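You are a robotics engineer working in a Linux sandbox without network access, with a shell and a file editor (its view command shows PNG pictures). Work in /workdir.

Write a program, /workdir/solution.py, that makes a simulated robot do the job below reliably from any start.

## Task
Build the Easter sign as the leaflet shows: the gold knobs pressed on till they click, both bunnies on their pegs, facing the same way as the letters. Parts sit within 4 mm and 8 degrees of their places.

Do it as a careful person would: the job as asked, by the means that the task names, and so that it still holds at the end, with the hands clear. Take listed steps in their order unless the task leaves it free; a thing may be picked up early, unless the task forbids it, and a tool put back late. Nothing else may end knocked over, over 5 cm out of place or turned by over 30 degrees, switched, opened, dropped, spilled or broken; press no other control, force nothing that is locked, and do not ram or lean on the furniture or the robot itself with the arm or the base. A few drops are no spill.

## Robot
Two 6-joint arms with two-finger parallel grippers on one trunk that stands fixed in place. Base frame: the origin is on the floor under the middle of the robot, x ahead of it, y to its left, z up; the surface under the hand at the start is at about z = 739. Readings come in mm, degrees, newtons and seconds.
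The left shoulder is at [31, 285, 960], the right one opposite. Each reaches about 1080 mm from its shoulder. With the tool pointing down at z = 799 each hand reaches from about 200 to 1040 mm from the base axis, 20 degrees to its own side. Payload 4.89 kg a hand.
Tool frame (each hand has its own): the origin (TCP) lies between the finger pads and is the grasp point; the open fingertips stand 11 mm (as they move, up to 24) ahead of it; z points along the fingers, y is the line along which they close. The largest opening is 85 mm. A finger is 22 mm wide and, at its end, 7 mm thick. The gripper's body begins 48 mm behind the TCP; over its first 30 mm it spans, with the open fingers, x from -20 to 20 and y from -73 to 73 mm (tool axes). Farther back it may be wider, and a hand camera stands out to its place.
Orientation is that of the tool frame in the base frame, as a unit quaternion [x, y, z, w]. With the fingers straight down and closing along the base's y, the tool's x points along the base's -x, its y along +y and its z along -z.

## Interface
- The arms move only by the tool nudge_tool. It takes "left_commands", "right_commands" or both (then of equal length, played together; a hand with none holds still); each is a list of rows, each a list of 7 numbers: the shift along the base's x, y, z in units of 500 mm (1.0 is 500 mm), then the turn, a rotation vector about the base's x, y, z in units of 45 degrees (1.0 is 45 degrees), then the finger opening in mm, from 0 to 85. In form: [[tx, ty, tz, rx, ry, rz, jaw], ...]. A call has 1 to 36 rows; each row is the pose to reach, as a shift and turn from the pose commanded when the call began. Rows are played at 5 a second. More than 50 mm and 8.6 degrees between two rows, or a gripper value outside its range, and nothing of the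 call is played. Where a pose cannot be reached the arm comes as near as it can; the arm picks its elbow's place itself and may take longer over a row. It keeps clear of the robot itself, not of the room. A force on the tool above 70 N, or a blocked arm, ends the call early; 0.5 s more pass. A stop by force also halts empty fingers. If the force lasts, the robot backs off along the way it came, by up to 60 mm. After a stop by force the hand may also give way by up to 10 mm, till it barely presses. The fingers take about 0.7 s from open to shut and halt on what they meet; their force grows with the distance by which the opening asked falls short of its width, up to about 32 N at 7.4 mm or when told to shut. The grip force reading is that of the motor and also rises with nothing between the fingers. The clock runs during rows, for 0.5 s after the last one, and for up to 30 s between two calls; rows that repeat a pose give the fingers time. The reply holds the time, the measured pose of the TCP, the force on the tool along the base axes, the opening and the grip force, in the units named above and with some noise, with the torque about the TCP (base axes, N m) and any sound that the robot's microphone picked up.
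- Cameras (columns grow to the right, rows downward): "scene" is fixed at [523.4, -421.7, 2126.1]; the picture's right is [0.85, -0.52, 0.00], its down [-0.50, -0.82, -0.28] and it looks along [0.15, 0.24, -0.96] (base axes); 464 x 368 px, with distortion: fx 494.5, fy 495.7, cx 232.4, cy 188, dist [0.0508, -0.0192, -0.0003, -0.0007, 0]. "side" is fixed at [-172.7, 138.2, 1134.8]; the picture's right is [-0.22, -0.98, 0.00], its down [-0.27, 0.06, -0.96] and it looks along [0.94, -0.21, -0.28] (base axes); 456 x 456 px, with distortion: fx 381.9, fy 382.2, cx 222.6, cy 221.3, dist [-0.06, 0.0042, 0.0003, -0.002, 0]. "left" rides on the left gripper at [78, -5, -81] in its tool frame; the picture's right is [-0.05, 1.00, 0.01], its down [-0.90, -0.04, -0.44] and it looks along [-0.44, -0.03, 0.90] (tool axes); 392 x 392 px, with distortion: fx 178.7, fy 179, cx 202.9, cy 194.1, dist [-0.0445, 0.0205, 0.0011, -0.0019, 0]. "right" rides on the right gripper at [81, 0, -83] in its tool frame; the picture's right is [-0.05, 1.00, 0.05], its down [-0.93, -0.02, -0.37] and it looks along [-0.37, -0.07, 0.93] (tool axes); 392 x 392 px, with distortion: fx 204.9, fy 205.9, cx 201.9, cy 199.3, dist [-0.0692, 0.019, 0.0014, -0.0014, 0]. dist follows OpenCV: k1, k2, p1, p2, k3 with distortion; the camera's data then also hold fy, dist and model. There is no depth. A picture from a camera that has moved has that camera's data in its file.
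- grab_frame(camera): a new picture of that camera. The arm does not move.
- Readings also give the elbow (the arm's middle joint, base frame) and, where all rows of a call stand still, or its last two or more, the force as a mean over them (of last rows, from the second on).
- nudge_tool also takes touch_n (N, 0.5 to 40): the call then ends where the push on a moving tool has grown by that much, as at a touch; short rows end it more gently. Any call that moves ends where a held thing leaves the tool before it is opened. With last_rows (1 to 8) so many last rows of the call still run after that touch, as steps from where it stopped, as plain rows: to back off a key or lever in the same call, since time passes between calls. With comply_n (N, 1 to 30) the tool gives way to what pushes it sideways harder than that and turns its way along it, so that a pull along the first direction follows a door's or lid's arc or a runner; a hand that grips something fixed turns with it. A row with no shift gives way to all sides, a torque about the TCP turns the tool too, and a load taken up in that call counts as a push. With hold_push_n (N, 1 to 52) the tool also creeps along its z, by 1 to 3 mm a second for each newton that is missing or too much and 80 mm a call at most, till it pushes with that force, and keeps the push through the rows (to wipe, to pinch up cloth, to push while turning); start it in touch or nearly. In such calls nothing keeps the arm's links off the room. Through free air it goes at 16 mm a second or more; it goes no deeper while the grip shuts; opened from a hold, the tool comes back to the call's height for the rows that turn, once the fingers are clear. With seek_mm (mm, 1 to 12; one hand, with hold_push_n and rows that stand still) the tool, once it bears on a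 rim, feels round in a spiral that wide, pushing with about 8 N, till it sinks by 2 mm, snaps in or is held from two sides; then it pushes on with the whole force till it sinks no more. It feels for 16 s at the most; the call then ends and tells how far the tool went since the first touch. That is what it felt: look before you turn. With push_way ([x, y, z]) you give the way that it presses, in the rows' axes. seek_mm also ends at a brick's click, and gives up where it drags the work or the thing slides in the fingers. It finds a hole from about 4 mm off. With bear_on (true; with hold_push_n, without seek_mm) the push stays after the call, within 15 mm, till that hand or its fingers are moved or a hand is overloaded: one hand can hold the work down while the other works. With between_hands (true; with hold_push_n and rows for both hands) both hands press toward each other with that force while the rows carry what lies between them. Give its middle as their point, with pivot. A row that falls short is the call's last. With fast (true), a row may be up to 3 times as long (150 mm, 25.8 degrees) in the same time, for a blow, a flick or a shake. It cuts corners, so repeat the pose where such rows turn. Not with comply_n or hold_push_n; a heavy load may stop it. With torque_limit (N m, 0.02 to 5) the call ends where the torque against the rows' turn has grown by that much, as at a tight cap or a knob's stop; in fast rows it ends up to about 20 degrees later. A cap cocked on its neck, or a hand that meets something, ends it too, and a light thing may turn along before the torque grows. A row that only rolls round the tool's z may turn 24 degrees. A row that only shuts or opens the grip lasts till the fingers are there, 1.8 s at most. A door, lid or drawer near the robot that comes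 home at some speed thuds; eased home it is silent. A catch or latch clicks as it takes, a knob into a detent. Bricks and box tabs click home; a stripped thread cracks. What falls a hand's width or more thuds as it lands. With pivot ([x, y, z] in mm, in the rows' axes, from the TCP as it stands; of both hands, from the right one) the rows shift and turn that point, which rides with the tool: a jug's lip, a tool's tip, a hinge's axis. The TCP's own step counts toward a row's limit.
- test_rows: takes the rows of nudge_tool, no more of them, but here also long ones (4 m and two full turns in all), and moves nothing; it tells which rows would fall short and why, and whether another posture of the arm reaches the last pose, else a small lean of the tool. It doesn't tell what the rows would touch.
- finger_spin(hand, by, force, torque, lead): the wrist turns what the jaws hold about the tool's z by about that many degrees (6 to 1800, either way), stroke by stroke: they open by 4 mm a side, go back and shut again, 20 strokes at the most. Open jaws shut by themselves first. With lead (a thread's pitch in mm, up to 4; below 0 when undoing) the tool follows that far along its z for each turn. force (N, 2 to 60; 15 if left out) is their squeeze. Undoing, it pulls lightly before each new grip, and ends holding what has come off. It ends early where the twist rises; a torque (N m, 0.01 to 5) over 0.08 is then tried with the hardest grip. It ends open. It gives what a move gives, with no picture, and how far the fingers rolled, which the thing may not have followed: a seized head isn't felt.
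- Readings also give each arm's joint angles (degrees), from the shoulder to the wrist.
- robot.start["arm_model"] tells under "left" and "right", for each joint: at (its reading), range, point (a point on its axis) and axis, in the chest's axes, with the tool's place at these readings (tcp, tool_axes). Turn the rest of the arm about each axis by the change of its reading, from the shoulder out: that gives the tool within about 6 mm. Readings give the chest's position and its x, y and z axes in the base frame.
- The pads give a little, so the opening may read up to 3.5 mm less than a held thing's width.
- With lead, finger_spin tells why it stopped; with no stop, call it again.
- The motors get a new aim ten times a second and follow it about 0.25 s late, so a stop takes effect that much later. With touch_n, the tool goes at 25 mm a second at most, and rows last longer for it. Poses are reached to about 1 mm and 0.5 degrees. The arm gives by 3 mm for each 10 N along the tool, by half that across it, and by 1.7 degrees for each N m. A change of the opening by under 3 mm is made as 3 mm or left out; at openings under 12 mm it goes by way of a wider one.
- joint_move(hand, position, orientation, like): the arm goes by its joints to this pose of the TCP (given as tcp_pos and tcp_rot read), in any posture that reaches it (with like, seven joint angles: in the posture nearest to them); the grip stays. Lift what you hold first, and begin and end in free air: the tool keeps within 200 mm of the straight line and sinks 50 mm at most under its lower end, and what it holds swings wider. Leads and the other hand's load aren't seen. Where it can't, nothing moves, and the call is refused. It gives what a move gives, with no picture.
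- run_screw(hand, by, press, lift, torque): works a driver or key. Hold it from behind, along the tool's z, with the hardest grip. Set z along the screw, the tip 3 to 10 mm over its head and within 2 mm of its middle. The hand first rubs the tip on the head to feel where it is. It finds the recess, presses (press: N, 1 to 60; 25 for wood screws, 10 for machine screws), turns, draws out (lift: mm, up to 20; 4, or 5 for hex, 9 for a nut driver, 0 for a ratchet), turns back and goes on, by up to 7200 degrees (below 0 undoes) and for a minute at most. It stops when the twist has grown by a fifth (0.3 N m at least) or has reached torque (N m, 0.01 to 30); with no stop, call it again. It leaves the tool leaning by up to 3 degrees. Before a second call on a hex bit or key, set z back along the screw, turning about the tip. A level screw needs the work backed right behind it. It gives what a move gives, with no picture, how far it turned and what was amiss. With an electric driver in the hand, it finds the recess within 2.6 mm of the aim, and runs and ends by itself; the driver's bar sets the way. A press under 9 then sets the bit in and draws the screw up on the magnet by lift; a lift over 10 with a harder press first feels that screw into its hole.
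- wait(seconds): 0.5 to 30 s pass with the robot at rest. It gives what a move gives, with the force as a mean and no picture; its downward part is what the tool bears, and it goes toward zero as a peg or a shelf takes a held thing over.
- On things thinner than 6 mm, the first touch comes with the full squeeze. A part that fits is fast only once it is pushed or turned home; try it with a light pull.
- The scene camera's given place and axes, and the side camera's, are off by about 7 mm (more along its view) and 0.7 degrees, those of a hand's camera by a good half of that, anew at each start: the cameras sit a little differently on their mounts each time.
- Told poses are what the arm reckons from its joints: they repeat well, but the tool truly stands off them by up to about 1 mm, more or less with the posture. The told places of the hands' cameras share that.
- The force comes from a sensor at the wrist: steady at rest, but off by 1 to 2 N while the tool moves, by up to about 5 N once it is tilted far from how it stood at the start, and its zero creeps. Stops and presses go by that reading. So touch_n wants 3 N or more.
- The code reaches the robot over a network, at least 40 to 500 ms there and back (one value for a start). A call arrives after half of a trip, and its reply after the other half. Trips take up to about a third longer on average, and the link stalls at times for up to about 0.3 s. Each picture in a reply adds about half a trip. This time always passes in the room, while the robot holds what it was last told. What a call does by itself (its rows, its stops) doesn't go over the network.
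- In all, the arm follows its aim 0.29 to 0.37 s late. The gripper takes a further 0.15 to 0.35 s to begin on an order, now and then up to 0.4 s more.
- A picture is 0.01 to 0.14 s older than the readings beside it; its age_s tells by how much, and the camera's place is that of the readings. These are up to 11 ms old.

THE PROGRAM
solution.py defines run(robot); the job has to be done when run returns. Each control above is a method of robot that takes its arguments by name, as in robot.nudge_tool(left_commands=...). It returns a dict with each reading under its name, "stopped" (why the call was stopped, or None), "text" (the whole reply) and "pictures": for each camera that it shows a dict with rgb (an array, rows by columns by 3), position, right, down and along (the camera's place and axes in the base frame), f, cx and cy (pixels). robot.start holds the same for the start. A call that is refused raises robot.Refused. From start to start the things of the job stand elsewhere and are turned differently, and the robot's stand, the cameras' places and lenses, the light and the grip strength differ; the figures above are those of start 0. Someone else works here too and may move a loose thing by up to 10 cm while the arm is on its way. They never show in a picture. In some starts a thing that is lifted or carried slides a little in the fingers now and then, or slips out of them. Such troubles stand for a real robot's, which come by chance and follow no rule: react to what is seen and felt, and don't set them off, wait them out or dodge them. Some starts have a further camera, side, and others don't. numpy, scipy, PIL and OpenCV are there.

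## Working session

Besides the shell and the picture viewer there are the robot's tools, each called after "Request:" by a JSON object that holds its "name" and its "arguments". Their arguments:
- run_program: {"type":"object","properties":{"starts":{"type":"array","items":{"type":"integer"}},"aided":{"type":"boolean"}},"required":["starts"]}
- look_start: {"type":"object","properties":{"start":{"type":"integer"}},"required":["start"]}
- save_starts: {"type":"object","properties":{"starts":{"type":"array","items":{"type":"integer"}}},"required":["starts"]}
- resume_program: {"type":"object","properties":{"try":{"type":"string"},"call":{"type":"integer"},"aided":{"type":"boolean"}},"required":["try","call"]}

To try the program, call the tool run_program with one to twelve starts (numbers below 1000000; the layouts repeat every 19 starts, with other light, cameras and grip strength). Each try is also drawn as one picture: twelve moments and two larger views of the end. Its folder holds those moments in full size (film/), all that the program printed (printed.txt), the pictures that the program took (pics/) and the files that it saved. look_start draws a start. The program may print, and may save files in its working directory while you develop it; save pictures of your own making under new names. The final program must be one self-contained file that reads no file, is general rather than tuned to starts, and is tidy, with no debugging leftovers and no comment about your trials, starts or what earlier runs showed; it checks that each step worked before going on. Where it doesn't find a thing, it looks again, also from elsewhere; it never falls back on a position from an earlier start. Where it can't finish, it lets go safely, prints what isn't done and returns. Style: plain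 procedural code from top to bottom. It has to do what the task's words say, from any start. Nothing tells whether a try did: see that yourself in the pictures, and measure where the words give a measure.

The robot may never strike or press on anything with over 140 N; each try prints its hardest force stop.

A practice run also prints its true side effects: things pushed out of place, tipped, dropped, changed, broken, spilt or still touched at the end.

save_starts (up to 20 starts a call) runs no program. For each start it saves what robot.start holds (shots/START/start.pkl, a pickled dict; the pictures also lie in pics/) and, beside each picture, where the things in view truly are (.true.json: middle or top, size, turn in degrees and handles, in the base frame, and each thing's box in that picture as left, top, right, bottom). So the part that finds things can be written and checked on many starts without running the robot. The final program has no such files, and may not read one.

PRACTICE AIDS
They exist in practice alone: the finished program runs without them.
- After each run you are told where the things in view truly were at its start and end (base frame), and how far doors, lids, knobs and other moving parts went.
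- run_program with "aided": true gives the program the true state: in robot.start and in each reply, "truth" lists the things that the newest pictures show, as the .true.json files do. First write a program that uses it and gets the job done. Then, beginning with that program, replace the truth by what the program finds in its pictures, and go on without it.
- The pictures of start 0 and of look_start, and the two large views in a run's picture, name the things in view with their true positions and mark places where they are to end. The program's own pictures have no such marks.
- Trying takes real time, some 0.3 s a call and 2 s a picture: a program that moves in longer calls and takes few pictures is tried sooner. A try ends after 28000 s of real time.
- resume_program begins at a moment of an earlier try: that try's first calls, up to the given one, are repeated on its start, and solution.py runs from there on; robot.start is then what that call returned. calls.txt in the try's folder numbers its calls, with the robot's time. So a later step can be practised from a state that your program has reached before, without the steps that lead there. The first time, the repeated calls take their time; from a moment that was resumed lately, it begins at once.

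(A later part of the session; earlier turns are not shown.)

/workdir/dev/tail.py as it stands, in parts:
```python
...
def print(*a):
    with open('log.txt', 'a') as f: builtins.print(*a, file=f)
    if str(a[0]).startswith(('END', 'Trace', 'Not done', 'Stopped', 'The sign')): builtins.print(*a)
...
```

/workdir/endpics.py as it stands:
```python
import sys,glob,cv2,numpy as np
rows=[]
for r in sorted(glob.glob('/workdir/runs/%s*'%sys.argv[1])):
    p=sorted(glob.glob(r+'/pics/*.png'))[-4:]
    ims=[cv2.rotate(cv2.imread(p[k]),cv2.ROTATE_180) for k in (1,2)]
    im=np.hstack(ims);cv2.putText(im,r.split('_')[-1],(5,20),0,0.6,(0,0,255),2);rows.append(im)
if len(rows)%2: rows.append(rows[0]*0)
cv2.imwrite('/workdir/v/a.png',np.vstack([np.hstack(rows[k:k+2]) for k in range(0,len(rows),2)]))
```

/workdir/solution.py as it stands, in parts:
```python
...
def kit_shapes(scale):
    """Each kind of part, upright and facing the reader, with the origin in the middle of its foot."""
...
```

```bash
cd /workdir && rm -f v/a.png; python3 endpics.py 031_; cat > meas.py <<'E'
import numpy as np
# true end middles (x y z yaw): 2 posts, rail, 5 pickets, 6 letters, 2 bunnies
D={
100:"721 -7 797 87 704 -270 797 -93 712 -138 826 86 714 -93 812 -94 717 -47 812 -94 711 -139 812 -94 709 -185 812 -94 706 -230 812 -93 657 -30 784 -93 654 -72 784 -94 651 -114 784 -93 649 -156 784 -93 646 -197 784 -94 644 -239 784 -94 670 34 797 -3 649 -305 797 -2",
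101:"813 202 810 99 849 -57 810 98 831 73 839 98 825 117 825 -82 819 163 825 -82 830 72 825 -82 837 27 825 -82 843 -19 825 -82 756 168 797 -82 762 125 797 98 767 84 797 -82 773 43 797 -82 778 1 797 -82 784 -40 797 -82 755 232 810 8 802 -103 810 8",
102:"712 140 802 95 733 -116 802 -176 722 12 830 95 718 57 817 -85 714 102 817 -85 722 11 817 -85 726 -32 817 -85 729 -78 817 -85 654 109 789 -85 657 68 789 94 661 28 789 -85 664 -13 789 -85 667 -55 789 -85 670 -95 789 -85 657 173 802 5 684 -157 802 5",
103:"690 -56 798 82 656 -305 798 -97 672 -180 826 82 678 -137 813 -98 684 -94 813 -98 672 -181 813 -98 667 -224 813 -98 660 -268 813 -98 627 -73 786 -98 622 -113 786 -98 617 -152 786 -98 611 -192 786 -98 606 -232 786 -98 601 -271 786 -98 644 -13 798 -7 600 -334 798 -8",
104:"731 170 805 101 775 -74 805 -79 752 48 833 100 745 91 819 -80 737 133 819 -80 752 48 819 -80 760 5 819 -80 767 -37 819 -80 677 135 793 -80 685 95 793 100 692 57 793 -80 699 18 793 100 706 -20 793 -80 712 -59 793 -80 676 196 805 11 732 -118 805 11",
105:"826 -107 796 74 764 -351 796 166 795 -229 824 -104 774 -313 810 -104 795 -228 810 -104 806 -187 810 -104 817 -144 810 -104 785 -272 810 -104 762 -118 783 -104 753 -157 783 76 743 -195 783 -104 733 -234 783 76 724 -272 783 -104 714 -311 783 -104 785 -61 796 -14 706 -374 796 -14",
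106:"822 108 803 96 848 -146 803 6 835 -20 831 -84 830 25 818 -84 826 69 818 -84 834 -20 818 -84 839 -64 818 -84 844 -108 818 -84 765 75 790 -84 769 35 790 96 773 -6 790 -84 777 -46 790 -84 781 -86 790 -84 785 -127 790 -84 767 139 803 6 801 -189 803 5",
107:"744 218 802 12 793 -22 802 102 768 98 829 -79 759 140 817 -79 751 182 817 -78 769 98 817 -79 777 57 817 -79 785 14 817 -78 692 182 790 -78 700 143 790 -79 708 105 790 -78 716 67 790 101 723 29 790 -79 731 -9 790 -78 688 242 802 12 752 -67 802 12",
108:"640 63 800 173 606 -196 800 82 623 -66 829 83 629 -21 815 -98 635 24 815 -97 622 -66 815 -97 616 -111 815 -98 610 -156 815 -97 574 44 787 -98 570 3 787 83 564 -38 787 -98 559 -79 787 83 554 -121 787 -98 548 -162 787 -97 591 107 800 -7 549 -227 800 -6",
109:"787 127 794 91 791 -136 794 91 789 -5 824 91 787 41 810 -89 787 87 810 -89 788 -4 810 -89 789 -50 810 -89 790 -96 810 -89 725 99 781 -89 725 57 781 91 726 15 781 -89 727 -27 781 -89 728 -69 781 -89 728 -111 781 -89 733 164 794 2 739 -175 794 1",
110:"834 103 805 96 860 -142 805 -84 847 -20 832 96 843 23 819 -84 838 66 819 -84 847 -20 819 -84 852 -62 819 96 856 -105 819 96 780 72 793 -84 783 33 793 -84 787 -6 793 -84 792 -45 793 96 796 -84 793 -84 799 -122 793 -84 781 133 805 6 815 -182 805 7",
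111:"654 242 804 -82 684 -17 804 7 669 112 833 97 658 203 819 -84 663 158 819 -83 669 112 819 -83 674 67 819 -83 678 23 819 -83 596 208 791 -83 601 167 791 97 605 126 791 -83 610 84 791 96 615 44 791 -84 620 2 791 -83 598 273 804 7 637 -61 804 7",
112:"779 64 795 87 766 -180 795 177 772 -58 822 -93 774 -15 809 -93 776 27 809 -93 773 -58 809 -93 770 -101 809 -93 767 -143 809 -93 720 42 783 -93 718 3 783 -92 716 -36 783 -93 714 -75 783 87 712 -113 783 -93 710 -152 783 -93 732 101 795 -5 714 -212 795 -3",
113:"761 213 795 104 824 -42 795 104 792 86 825 104 781 130 811 -76 770 175 811 -76 814 -4 811 104 792 86 811 -76 803 41 811 -76 707 172 783 -76 717 131 783 -77 728 91 783 -76 738 51 783 -76 747 10 783 -76 757 -31 783 -76 700 236 795 14 781 -92 795 14",
114:"733 126 798 -146 871 -79 798 35 802 24 825 124 777 60 812 -56 753 95 812 -56 801 24 812 -56 825 -12 812 -56 849 -47 812 -56 698 73 786 -56 721 40 786 -56 743 8 786 -56 765 -25 786 124 787 -57 786 -56 809 -89 786 -56 672 128 798 34 850 -136 798 34",
115:"747 201 810 102 799 -50 810 -169 773 75 839 102 763 120 825 -78 755 163 825 -78 773 75 825 -78 782 31 825 -78 791 -13 825 -78 693 163 798 -78 701 123 798 -78 709 84 798 -78 718 44 798 102 726 3 798 -78 735 -36 798 -78 688 227 810 10 757 -97 810 11",
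116:"808 249 806 95 832 0 806 96 820 124 834 95 816 168 820 96 811 211 820 96 820 124 820 96 823 81 820 96 828 38 820 -85 751 217 794 -84 756 178 794 -85 759 139 794 -84 763 99 794 -84 767 59 794 -85 770 20 794 -84 753 279 806 6 784 -41 806 6",
117:"750 125 797 2 760 -121 797 -175 755 2 824 92 753 45 811 -88 752 88 811 -88 756 2 811 -88 757 -41 811 -87 759 -83 811 -87 693 98 785 -88 694 58 785 92 696 19 785 -88 698 -20 785 92 700 -58 785 -87 701 -98 785 -88 698 158 797 3 713 -159 797 4",
118:"640 140 811 94 658 -114 811 -176 649 13 839 -86 647 57 826 -86 643 102 826 -86 649 12 826 -86 652 -32 826 -86 655 -76 826 -86 583 110 798 -86 585 69 798 94 588 28 798 -86 591 -12 798 94 593 -53 798 -86 596 -92 798 -87 588 173 811 4 608 -155 811 3"}
nom=np.array([-132+36j,132+36j,36j]+[x+36j for x in(-92,-46,0,46,92)]+[x-26j for x in(-105,-63,-21,21,63,105)]+[-170-12j,170-12j])
nz=np.array([29.5]*2+[59]+[45]*5+[16.75]*6+[29.3]*2)
sym=np.array([90,90,180]+[180]*5+[360,180,360,180,360,360,360,360])
for k,s in D.items():
    a=np.array(s.split(),float).reshape(-1,4);a[3:8]=a[3:8][np.argsort(-a[3:8,1])]
    p=a[:,0]+1j*a[:,1];m,c=np.polyfit(nom[:14],p[:14],1)
    r=(p-m*nom-c)/(m/abs(m));z=a[:,2]-nz*abs(m);z-=np.median(z)
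    y=(a[:,3]-np.degrees(np.angle(m))-np.r_[[0]*14,90,90]+sym/2)%sym-sym/2
    print(k,'xy %.1f z %.1f yaw %.1f'%(abs(r[:14]).max(),abs(z).max(),abs(y).max()),'bunny middle from peg',np.round(r[14:],1))
E
python3 meas.py; python3 -c "
import solution as s; print(s.kit_shapes(.96)['bunny']['middle'])"; cmp solution.py final_029.py && echo same
```

```text
100 xy 1.0 z 0.5 yaw 1.6 bunny middle from peg [-0.1-4.6j  0.5-4.4j]
101 xy 1.0 z 0.5 yaw 1.2 bunny middle from peg [0.2-5.9j 0.6-4.7j]
102 xy 1.1 z 0.6 yaw 0.7 bunny middle from peg [-0.1-5.j -0.4-5.j]
103 xy 1.0 z 0.2 yaw 0.8 bunny middle from peg [-0.2-5.1j  0.1-5.3j]
104 xy 0.9 z 0.5 yaw 0.8 bunny middle from peg [0.3-4.j  0.3-4.4j]
105 xy 0.9 z 0.9 yaw 1.8 bunny middle from peg [1.2-5.4j 1.1-5.5j]
106 xy 0.8 z 0.7 yaw 0.8 bunny middle from peg [-0.2-4.9j  0.7-4.2j]
107 xy 0.9 z 0.6 yaw 0.6 bunny middle from peg [0.6-5.j  0.5-4.4j]
108 xy 1.2 z 0.5 yaw 1.4 bunny middle from peg [0.3-6.1j 0.5-4.7j]
109 xy 0.9 z 0.5 yaw 1.0 bunny middle from peg [-0.1-4.6j -0.1-4.5j]
110 xy 1.1 z 0.4 yaw 1.1 bunny middle from peg [-0. -5.2j -0.2-3.9j]
111 xy 1.4 z 0.5 yaw 1.4 bunny middle from peg [0.1-4.3j 0.8-4.j ]
112 xy 0.8 z 0.4 yaw 2.0 bunny middle from peg [ 0.5-4.j  -0.5-5.7j]
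113 xy 0.9 z 0.6 yaw 0.9 bunny middle from peg [1.1-5.6j 0.4-5.7j]
114 xy 1.0 z 0.4 yaw 0.9 bunny middle from peg [-0. -4.1j  0.9-4.8j]
115 xy 1.0 z 0.3 yaw 1.7 bunny middle from peg [-0.2-5.7j  0.3-3.7j]
116 xy 1.0 z 0.7 yaw 0.5 bunny middle from peg [0.6-6.1j 0.2-5.8j]
117 xy 1.0 z 0.4 yaw 2.6 bunny middle from peg [0.5-5.7j 0.7-4.j ]
118 xy 0.9 z 0.7 yaw 0.9 bunny middle from peg [0.1-3.7j 0.2-6.1j]
[-1.42189839e-02 -4.40137965e+00  2.81299320e+01]
same
```

View /workdir/v/a.png

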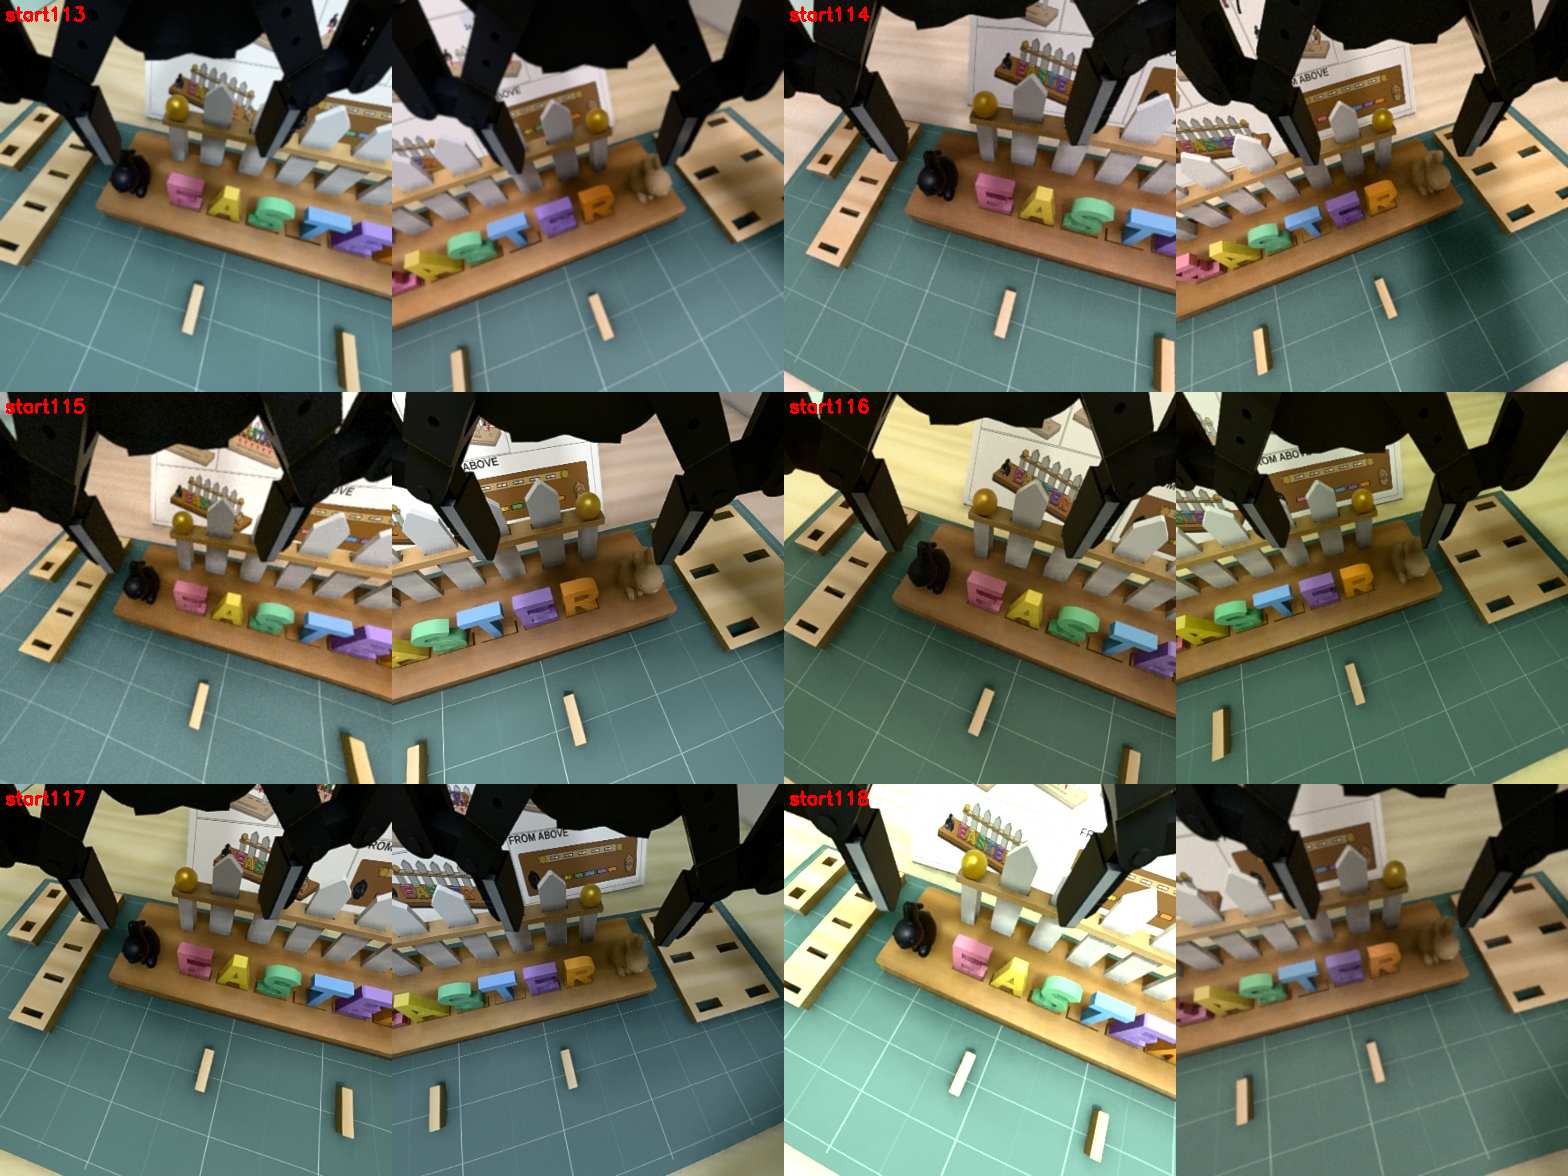

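```bash
cd /workdir && rm -f v/a.png && python3 - <<'E'
import glob,json,cv2,numpy as np
p=sorted(glob.glob('runs/031_start113/pics/*_left.png'))
print(len(p),[x.split('/')[-1][:3] for x in p])
q=p[-84:-12]
ims=[]
for f in q:
    im=cv2.resize(cv2.rotate(cv2.imread(f),cv2.ROTATE_180),(170,170),interpolation=cv2.INTER_AREA);cv2.putText(im,f.split('/')[-1][:3],(3,14),0,0.5,(0,0,255),1);ims.append(im)
cv2.imwrite('v/a.png',np.vstack([np.hstack(ims[k:k+9]) for k in range(0,72,9)]))
E
```

```text
96 ['000', '004', '006', '009', '012', '014', '024', '026', '029', '031', '034', '036', '039', '041', '086', '089', '092', '095', '101', '108', '110', '113', '115', '118', '121', '127', '134', '136', '138', '140', '143', '146', '148', '153', '160', '162', '164', '166', '168', '171', '173', '177', '180', '184', '215', '217', '222', '224', '228', '236', '238', '240', '243', '246', '248', '252', '260', '262', '264', '266', '271', '273', '292', '294', '297', '299', '306', '308', '312', '314', '319', '327', '329', '332', '334', '337', '339', '343', '351', '353', '355', '357', '361', '363', '368', '376', '379', '560', '562', '566', '568', '572', '578', '580', '606', '608']
```

View /workdir/v/a.png

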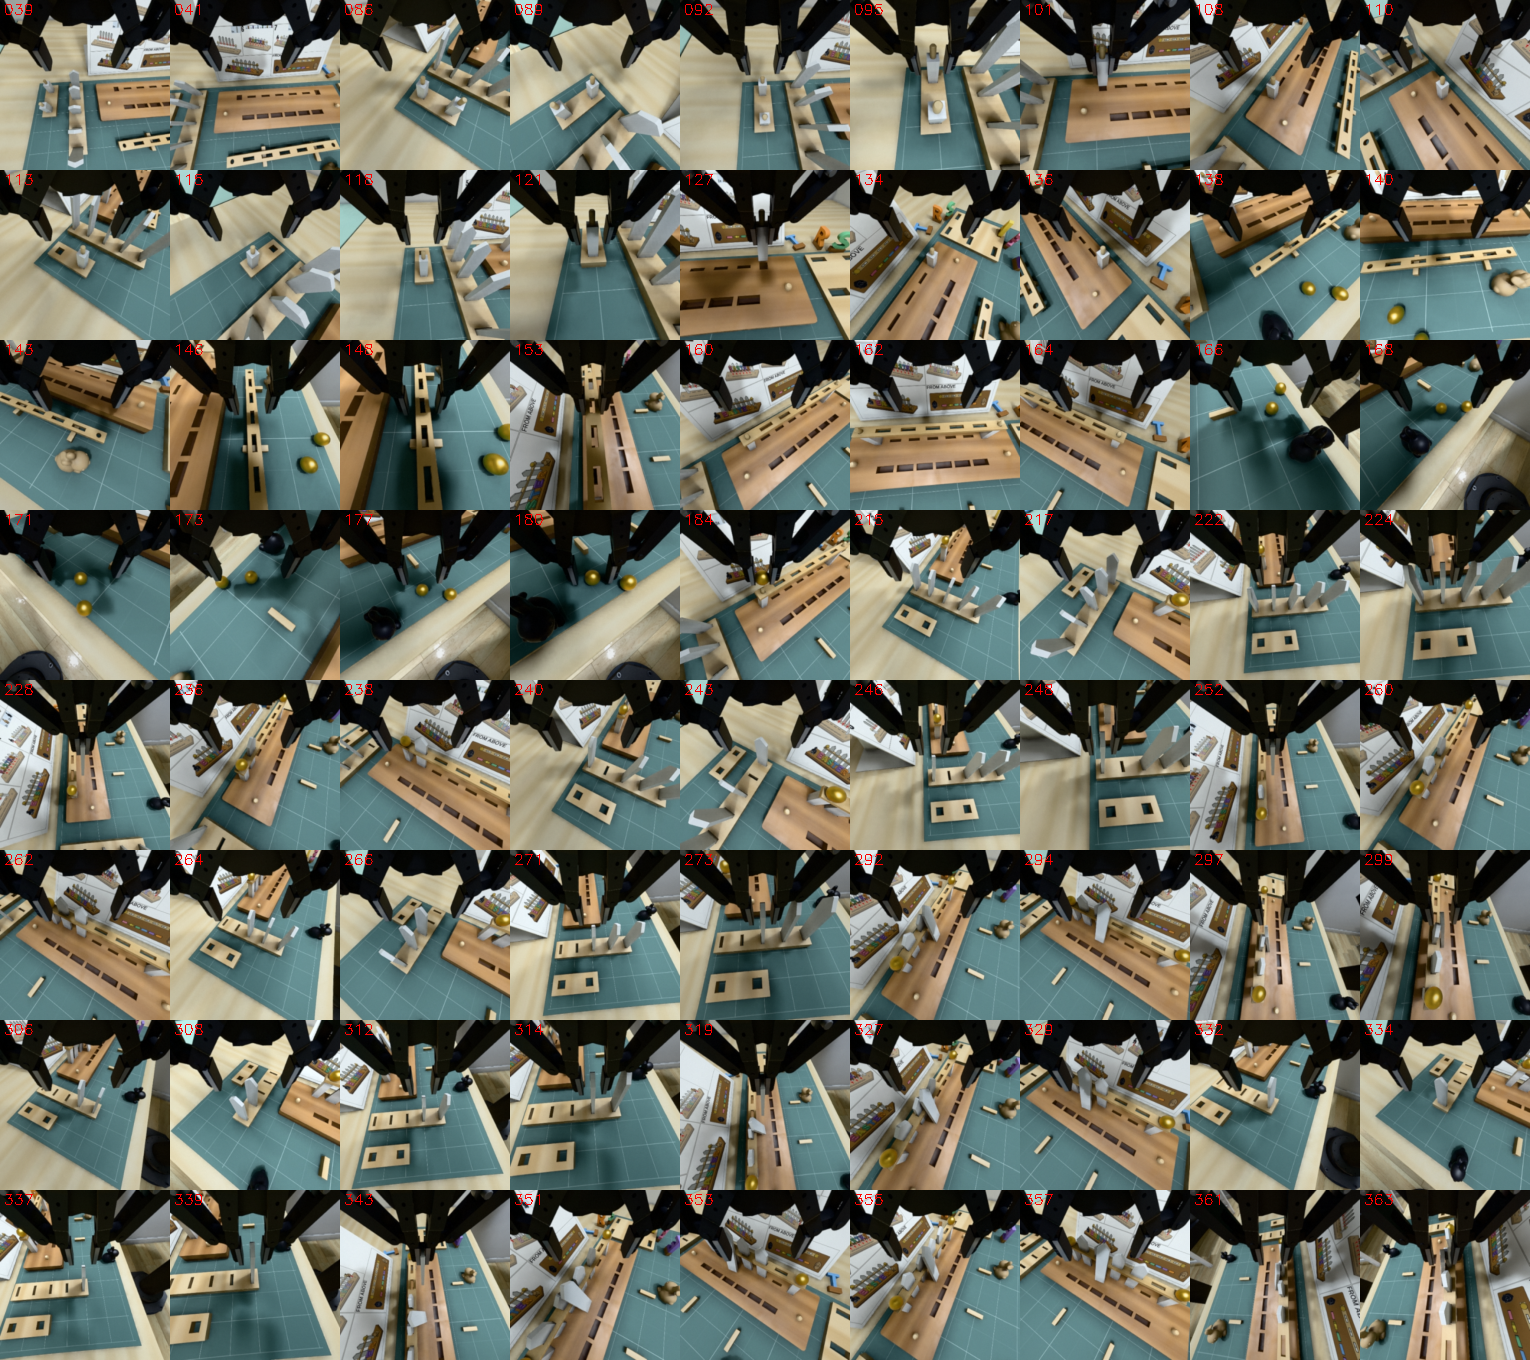

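```bash
cd /workdir && rm -f v/a.png && python3 - <<'E'
import glob,cv2,numpy as np
ims=[]
for k in ('292','294','329','357','368','379'):
    im=cv2.rotate(cv2.imread('runs/031_start113/pics/%s_left.png'%k),cv2.ROTATE_180);cv2.putText(im,k,(3,18),0,0.6,(0,0,255),2);ims.append(im)
cv2.imwrite('v/a.png',np.vstack([np.hstack(ims[:3]),np.hstack(ims[3:])]))
E
grep -n -i -E "DEV|LOG\b|traceback|pickle|open\(|truth|start [0-9]|trial|earlier run" solution.py; cmp solution.py runs/031_start118/solution.py && echo "solution.py is the version that was tried"
```

```text
221:# Name, kind and colour: log(red / green), log(blue / green) and log(brightness). The plainest to see come first.
410:        trials = [values] + list(values + 1e-3 * np.eye(len(values))[free])
413:                pixels = project(edges["view"], np.array([carry(pose_of(x), edges["points"]) for x in trials]))
825:    return np.log(rgb + 12) @ np.array([[1, 0, 1 / 3], [-1, -1, 1 / 3], [0, 1, 1 / 3]], np.float32)
842:        view["colour"], view["like"] = colour, np.clip((np.log(odds) + 2) / 5, 0, 1).astype(np.float32)
solution.py is the version that was tried
```

View /workdir/v/a.png

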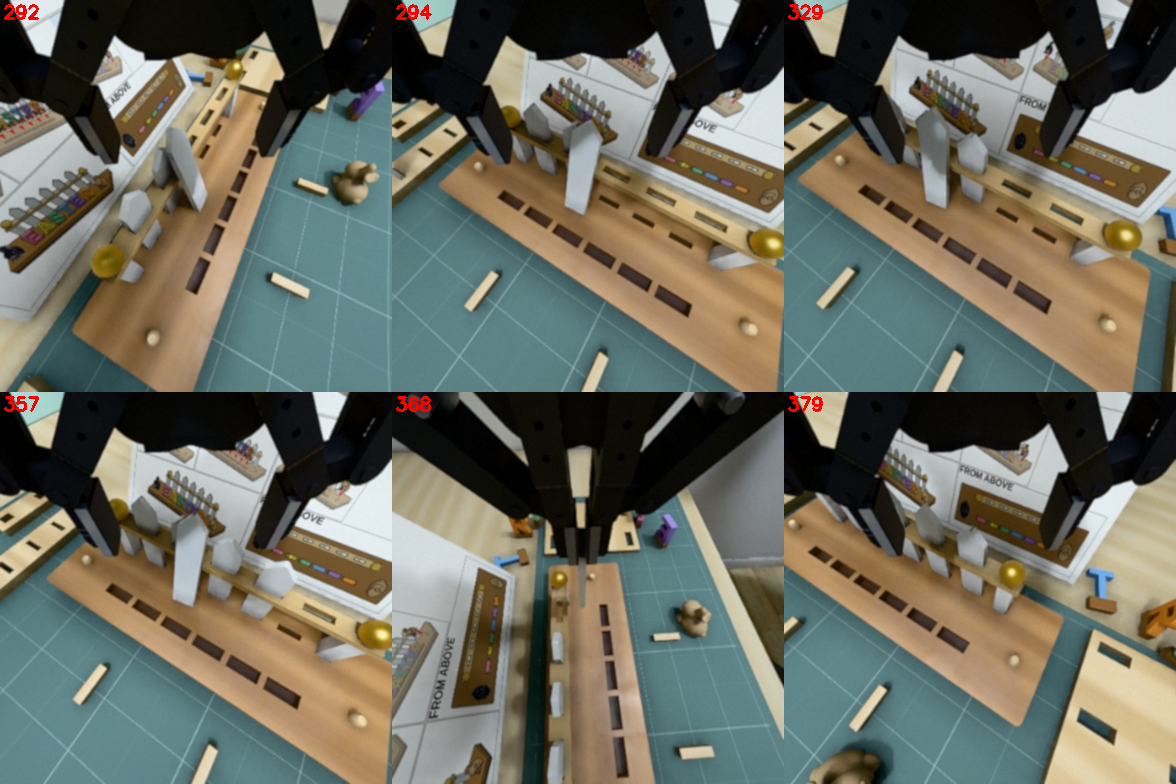

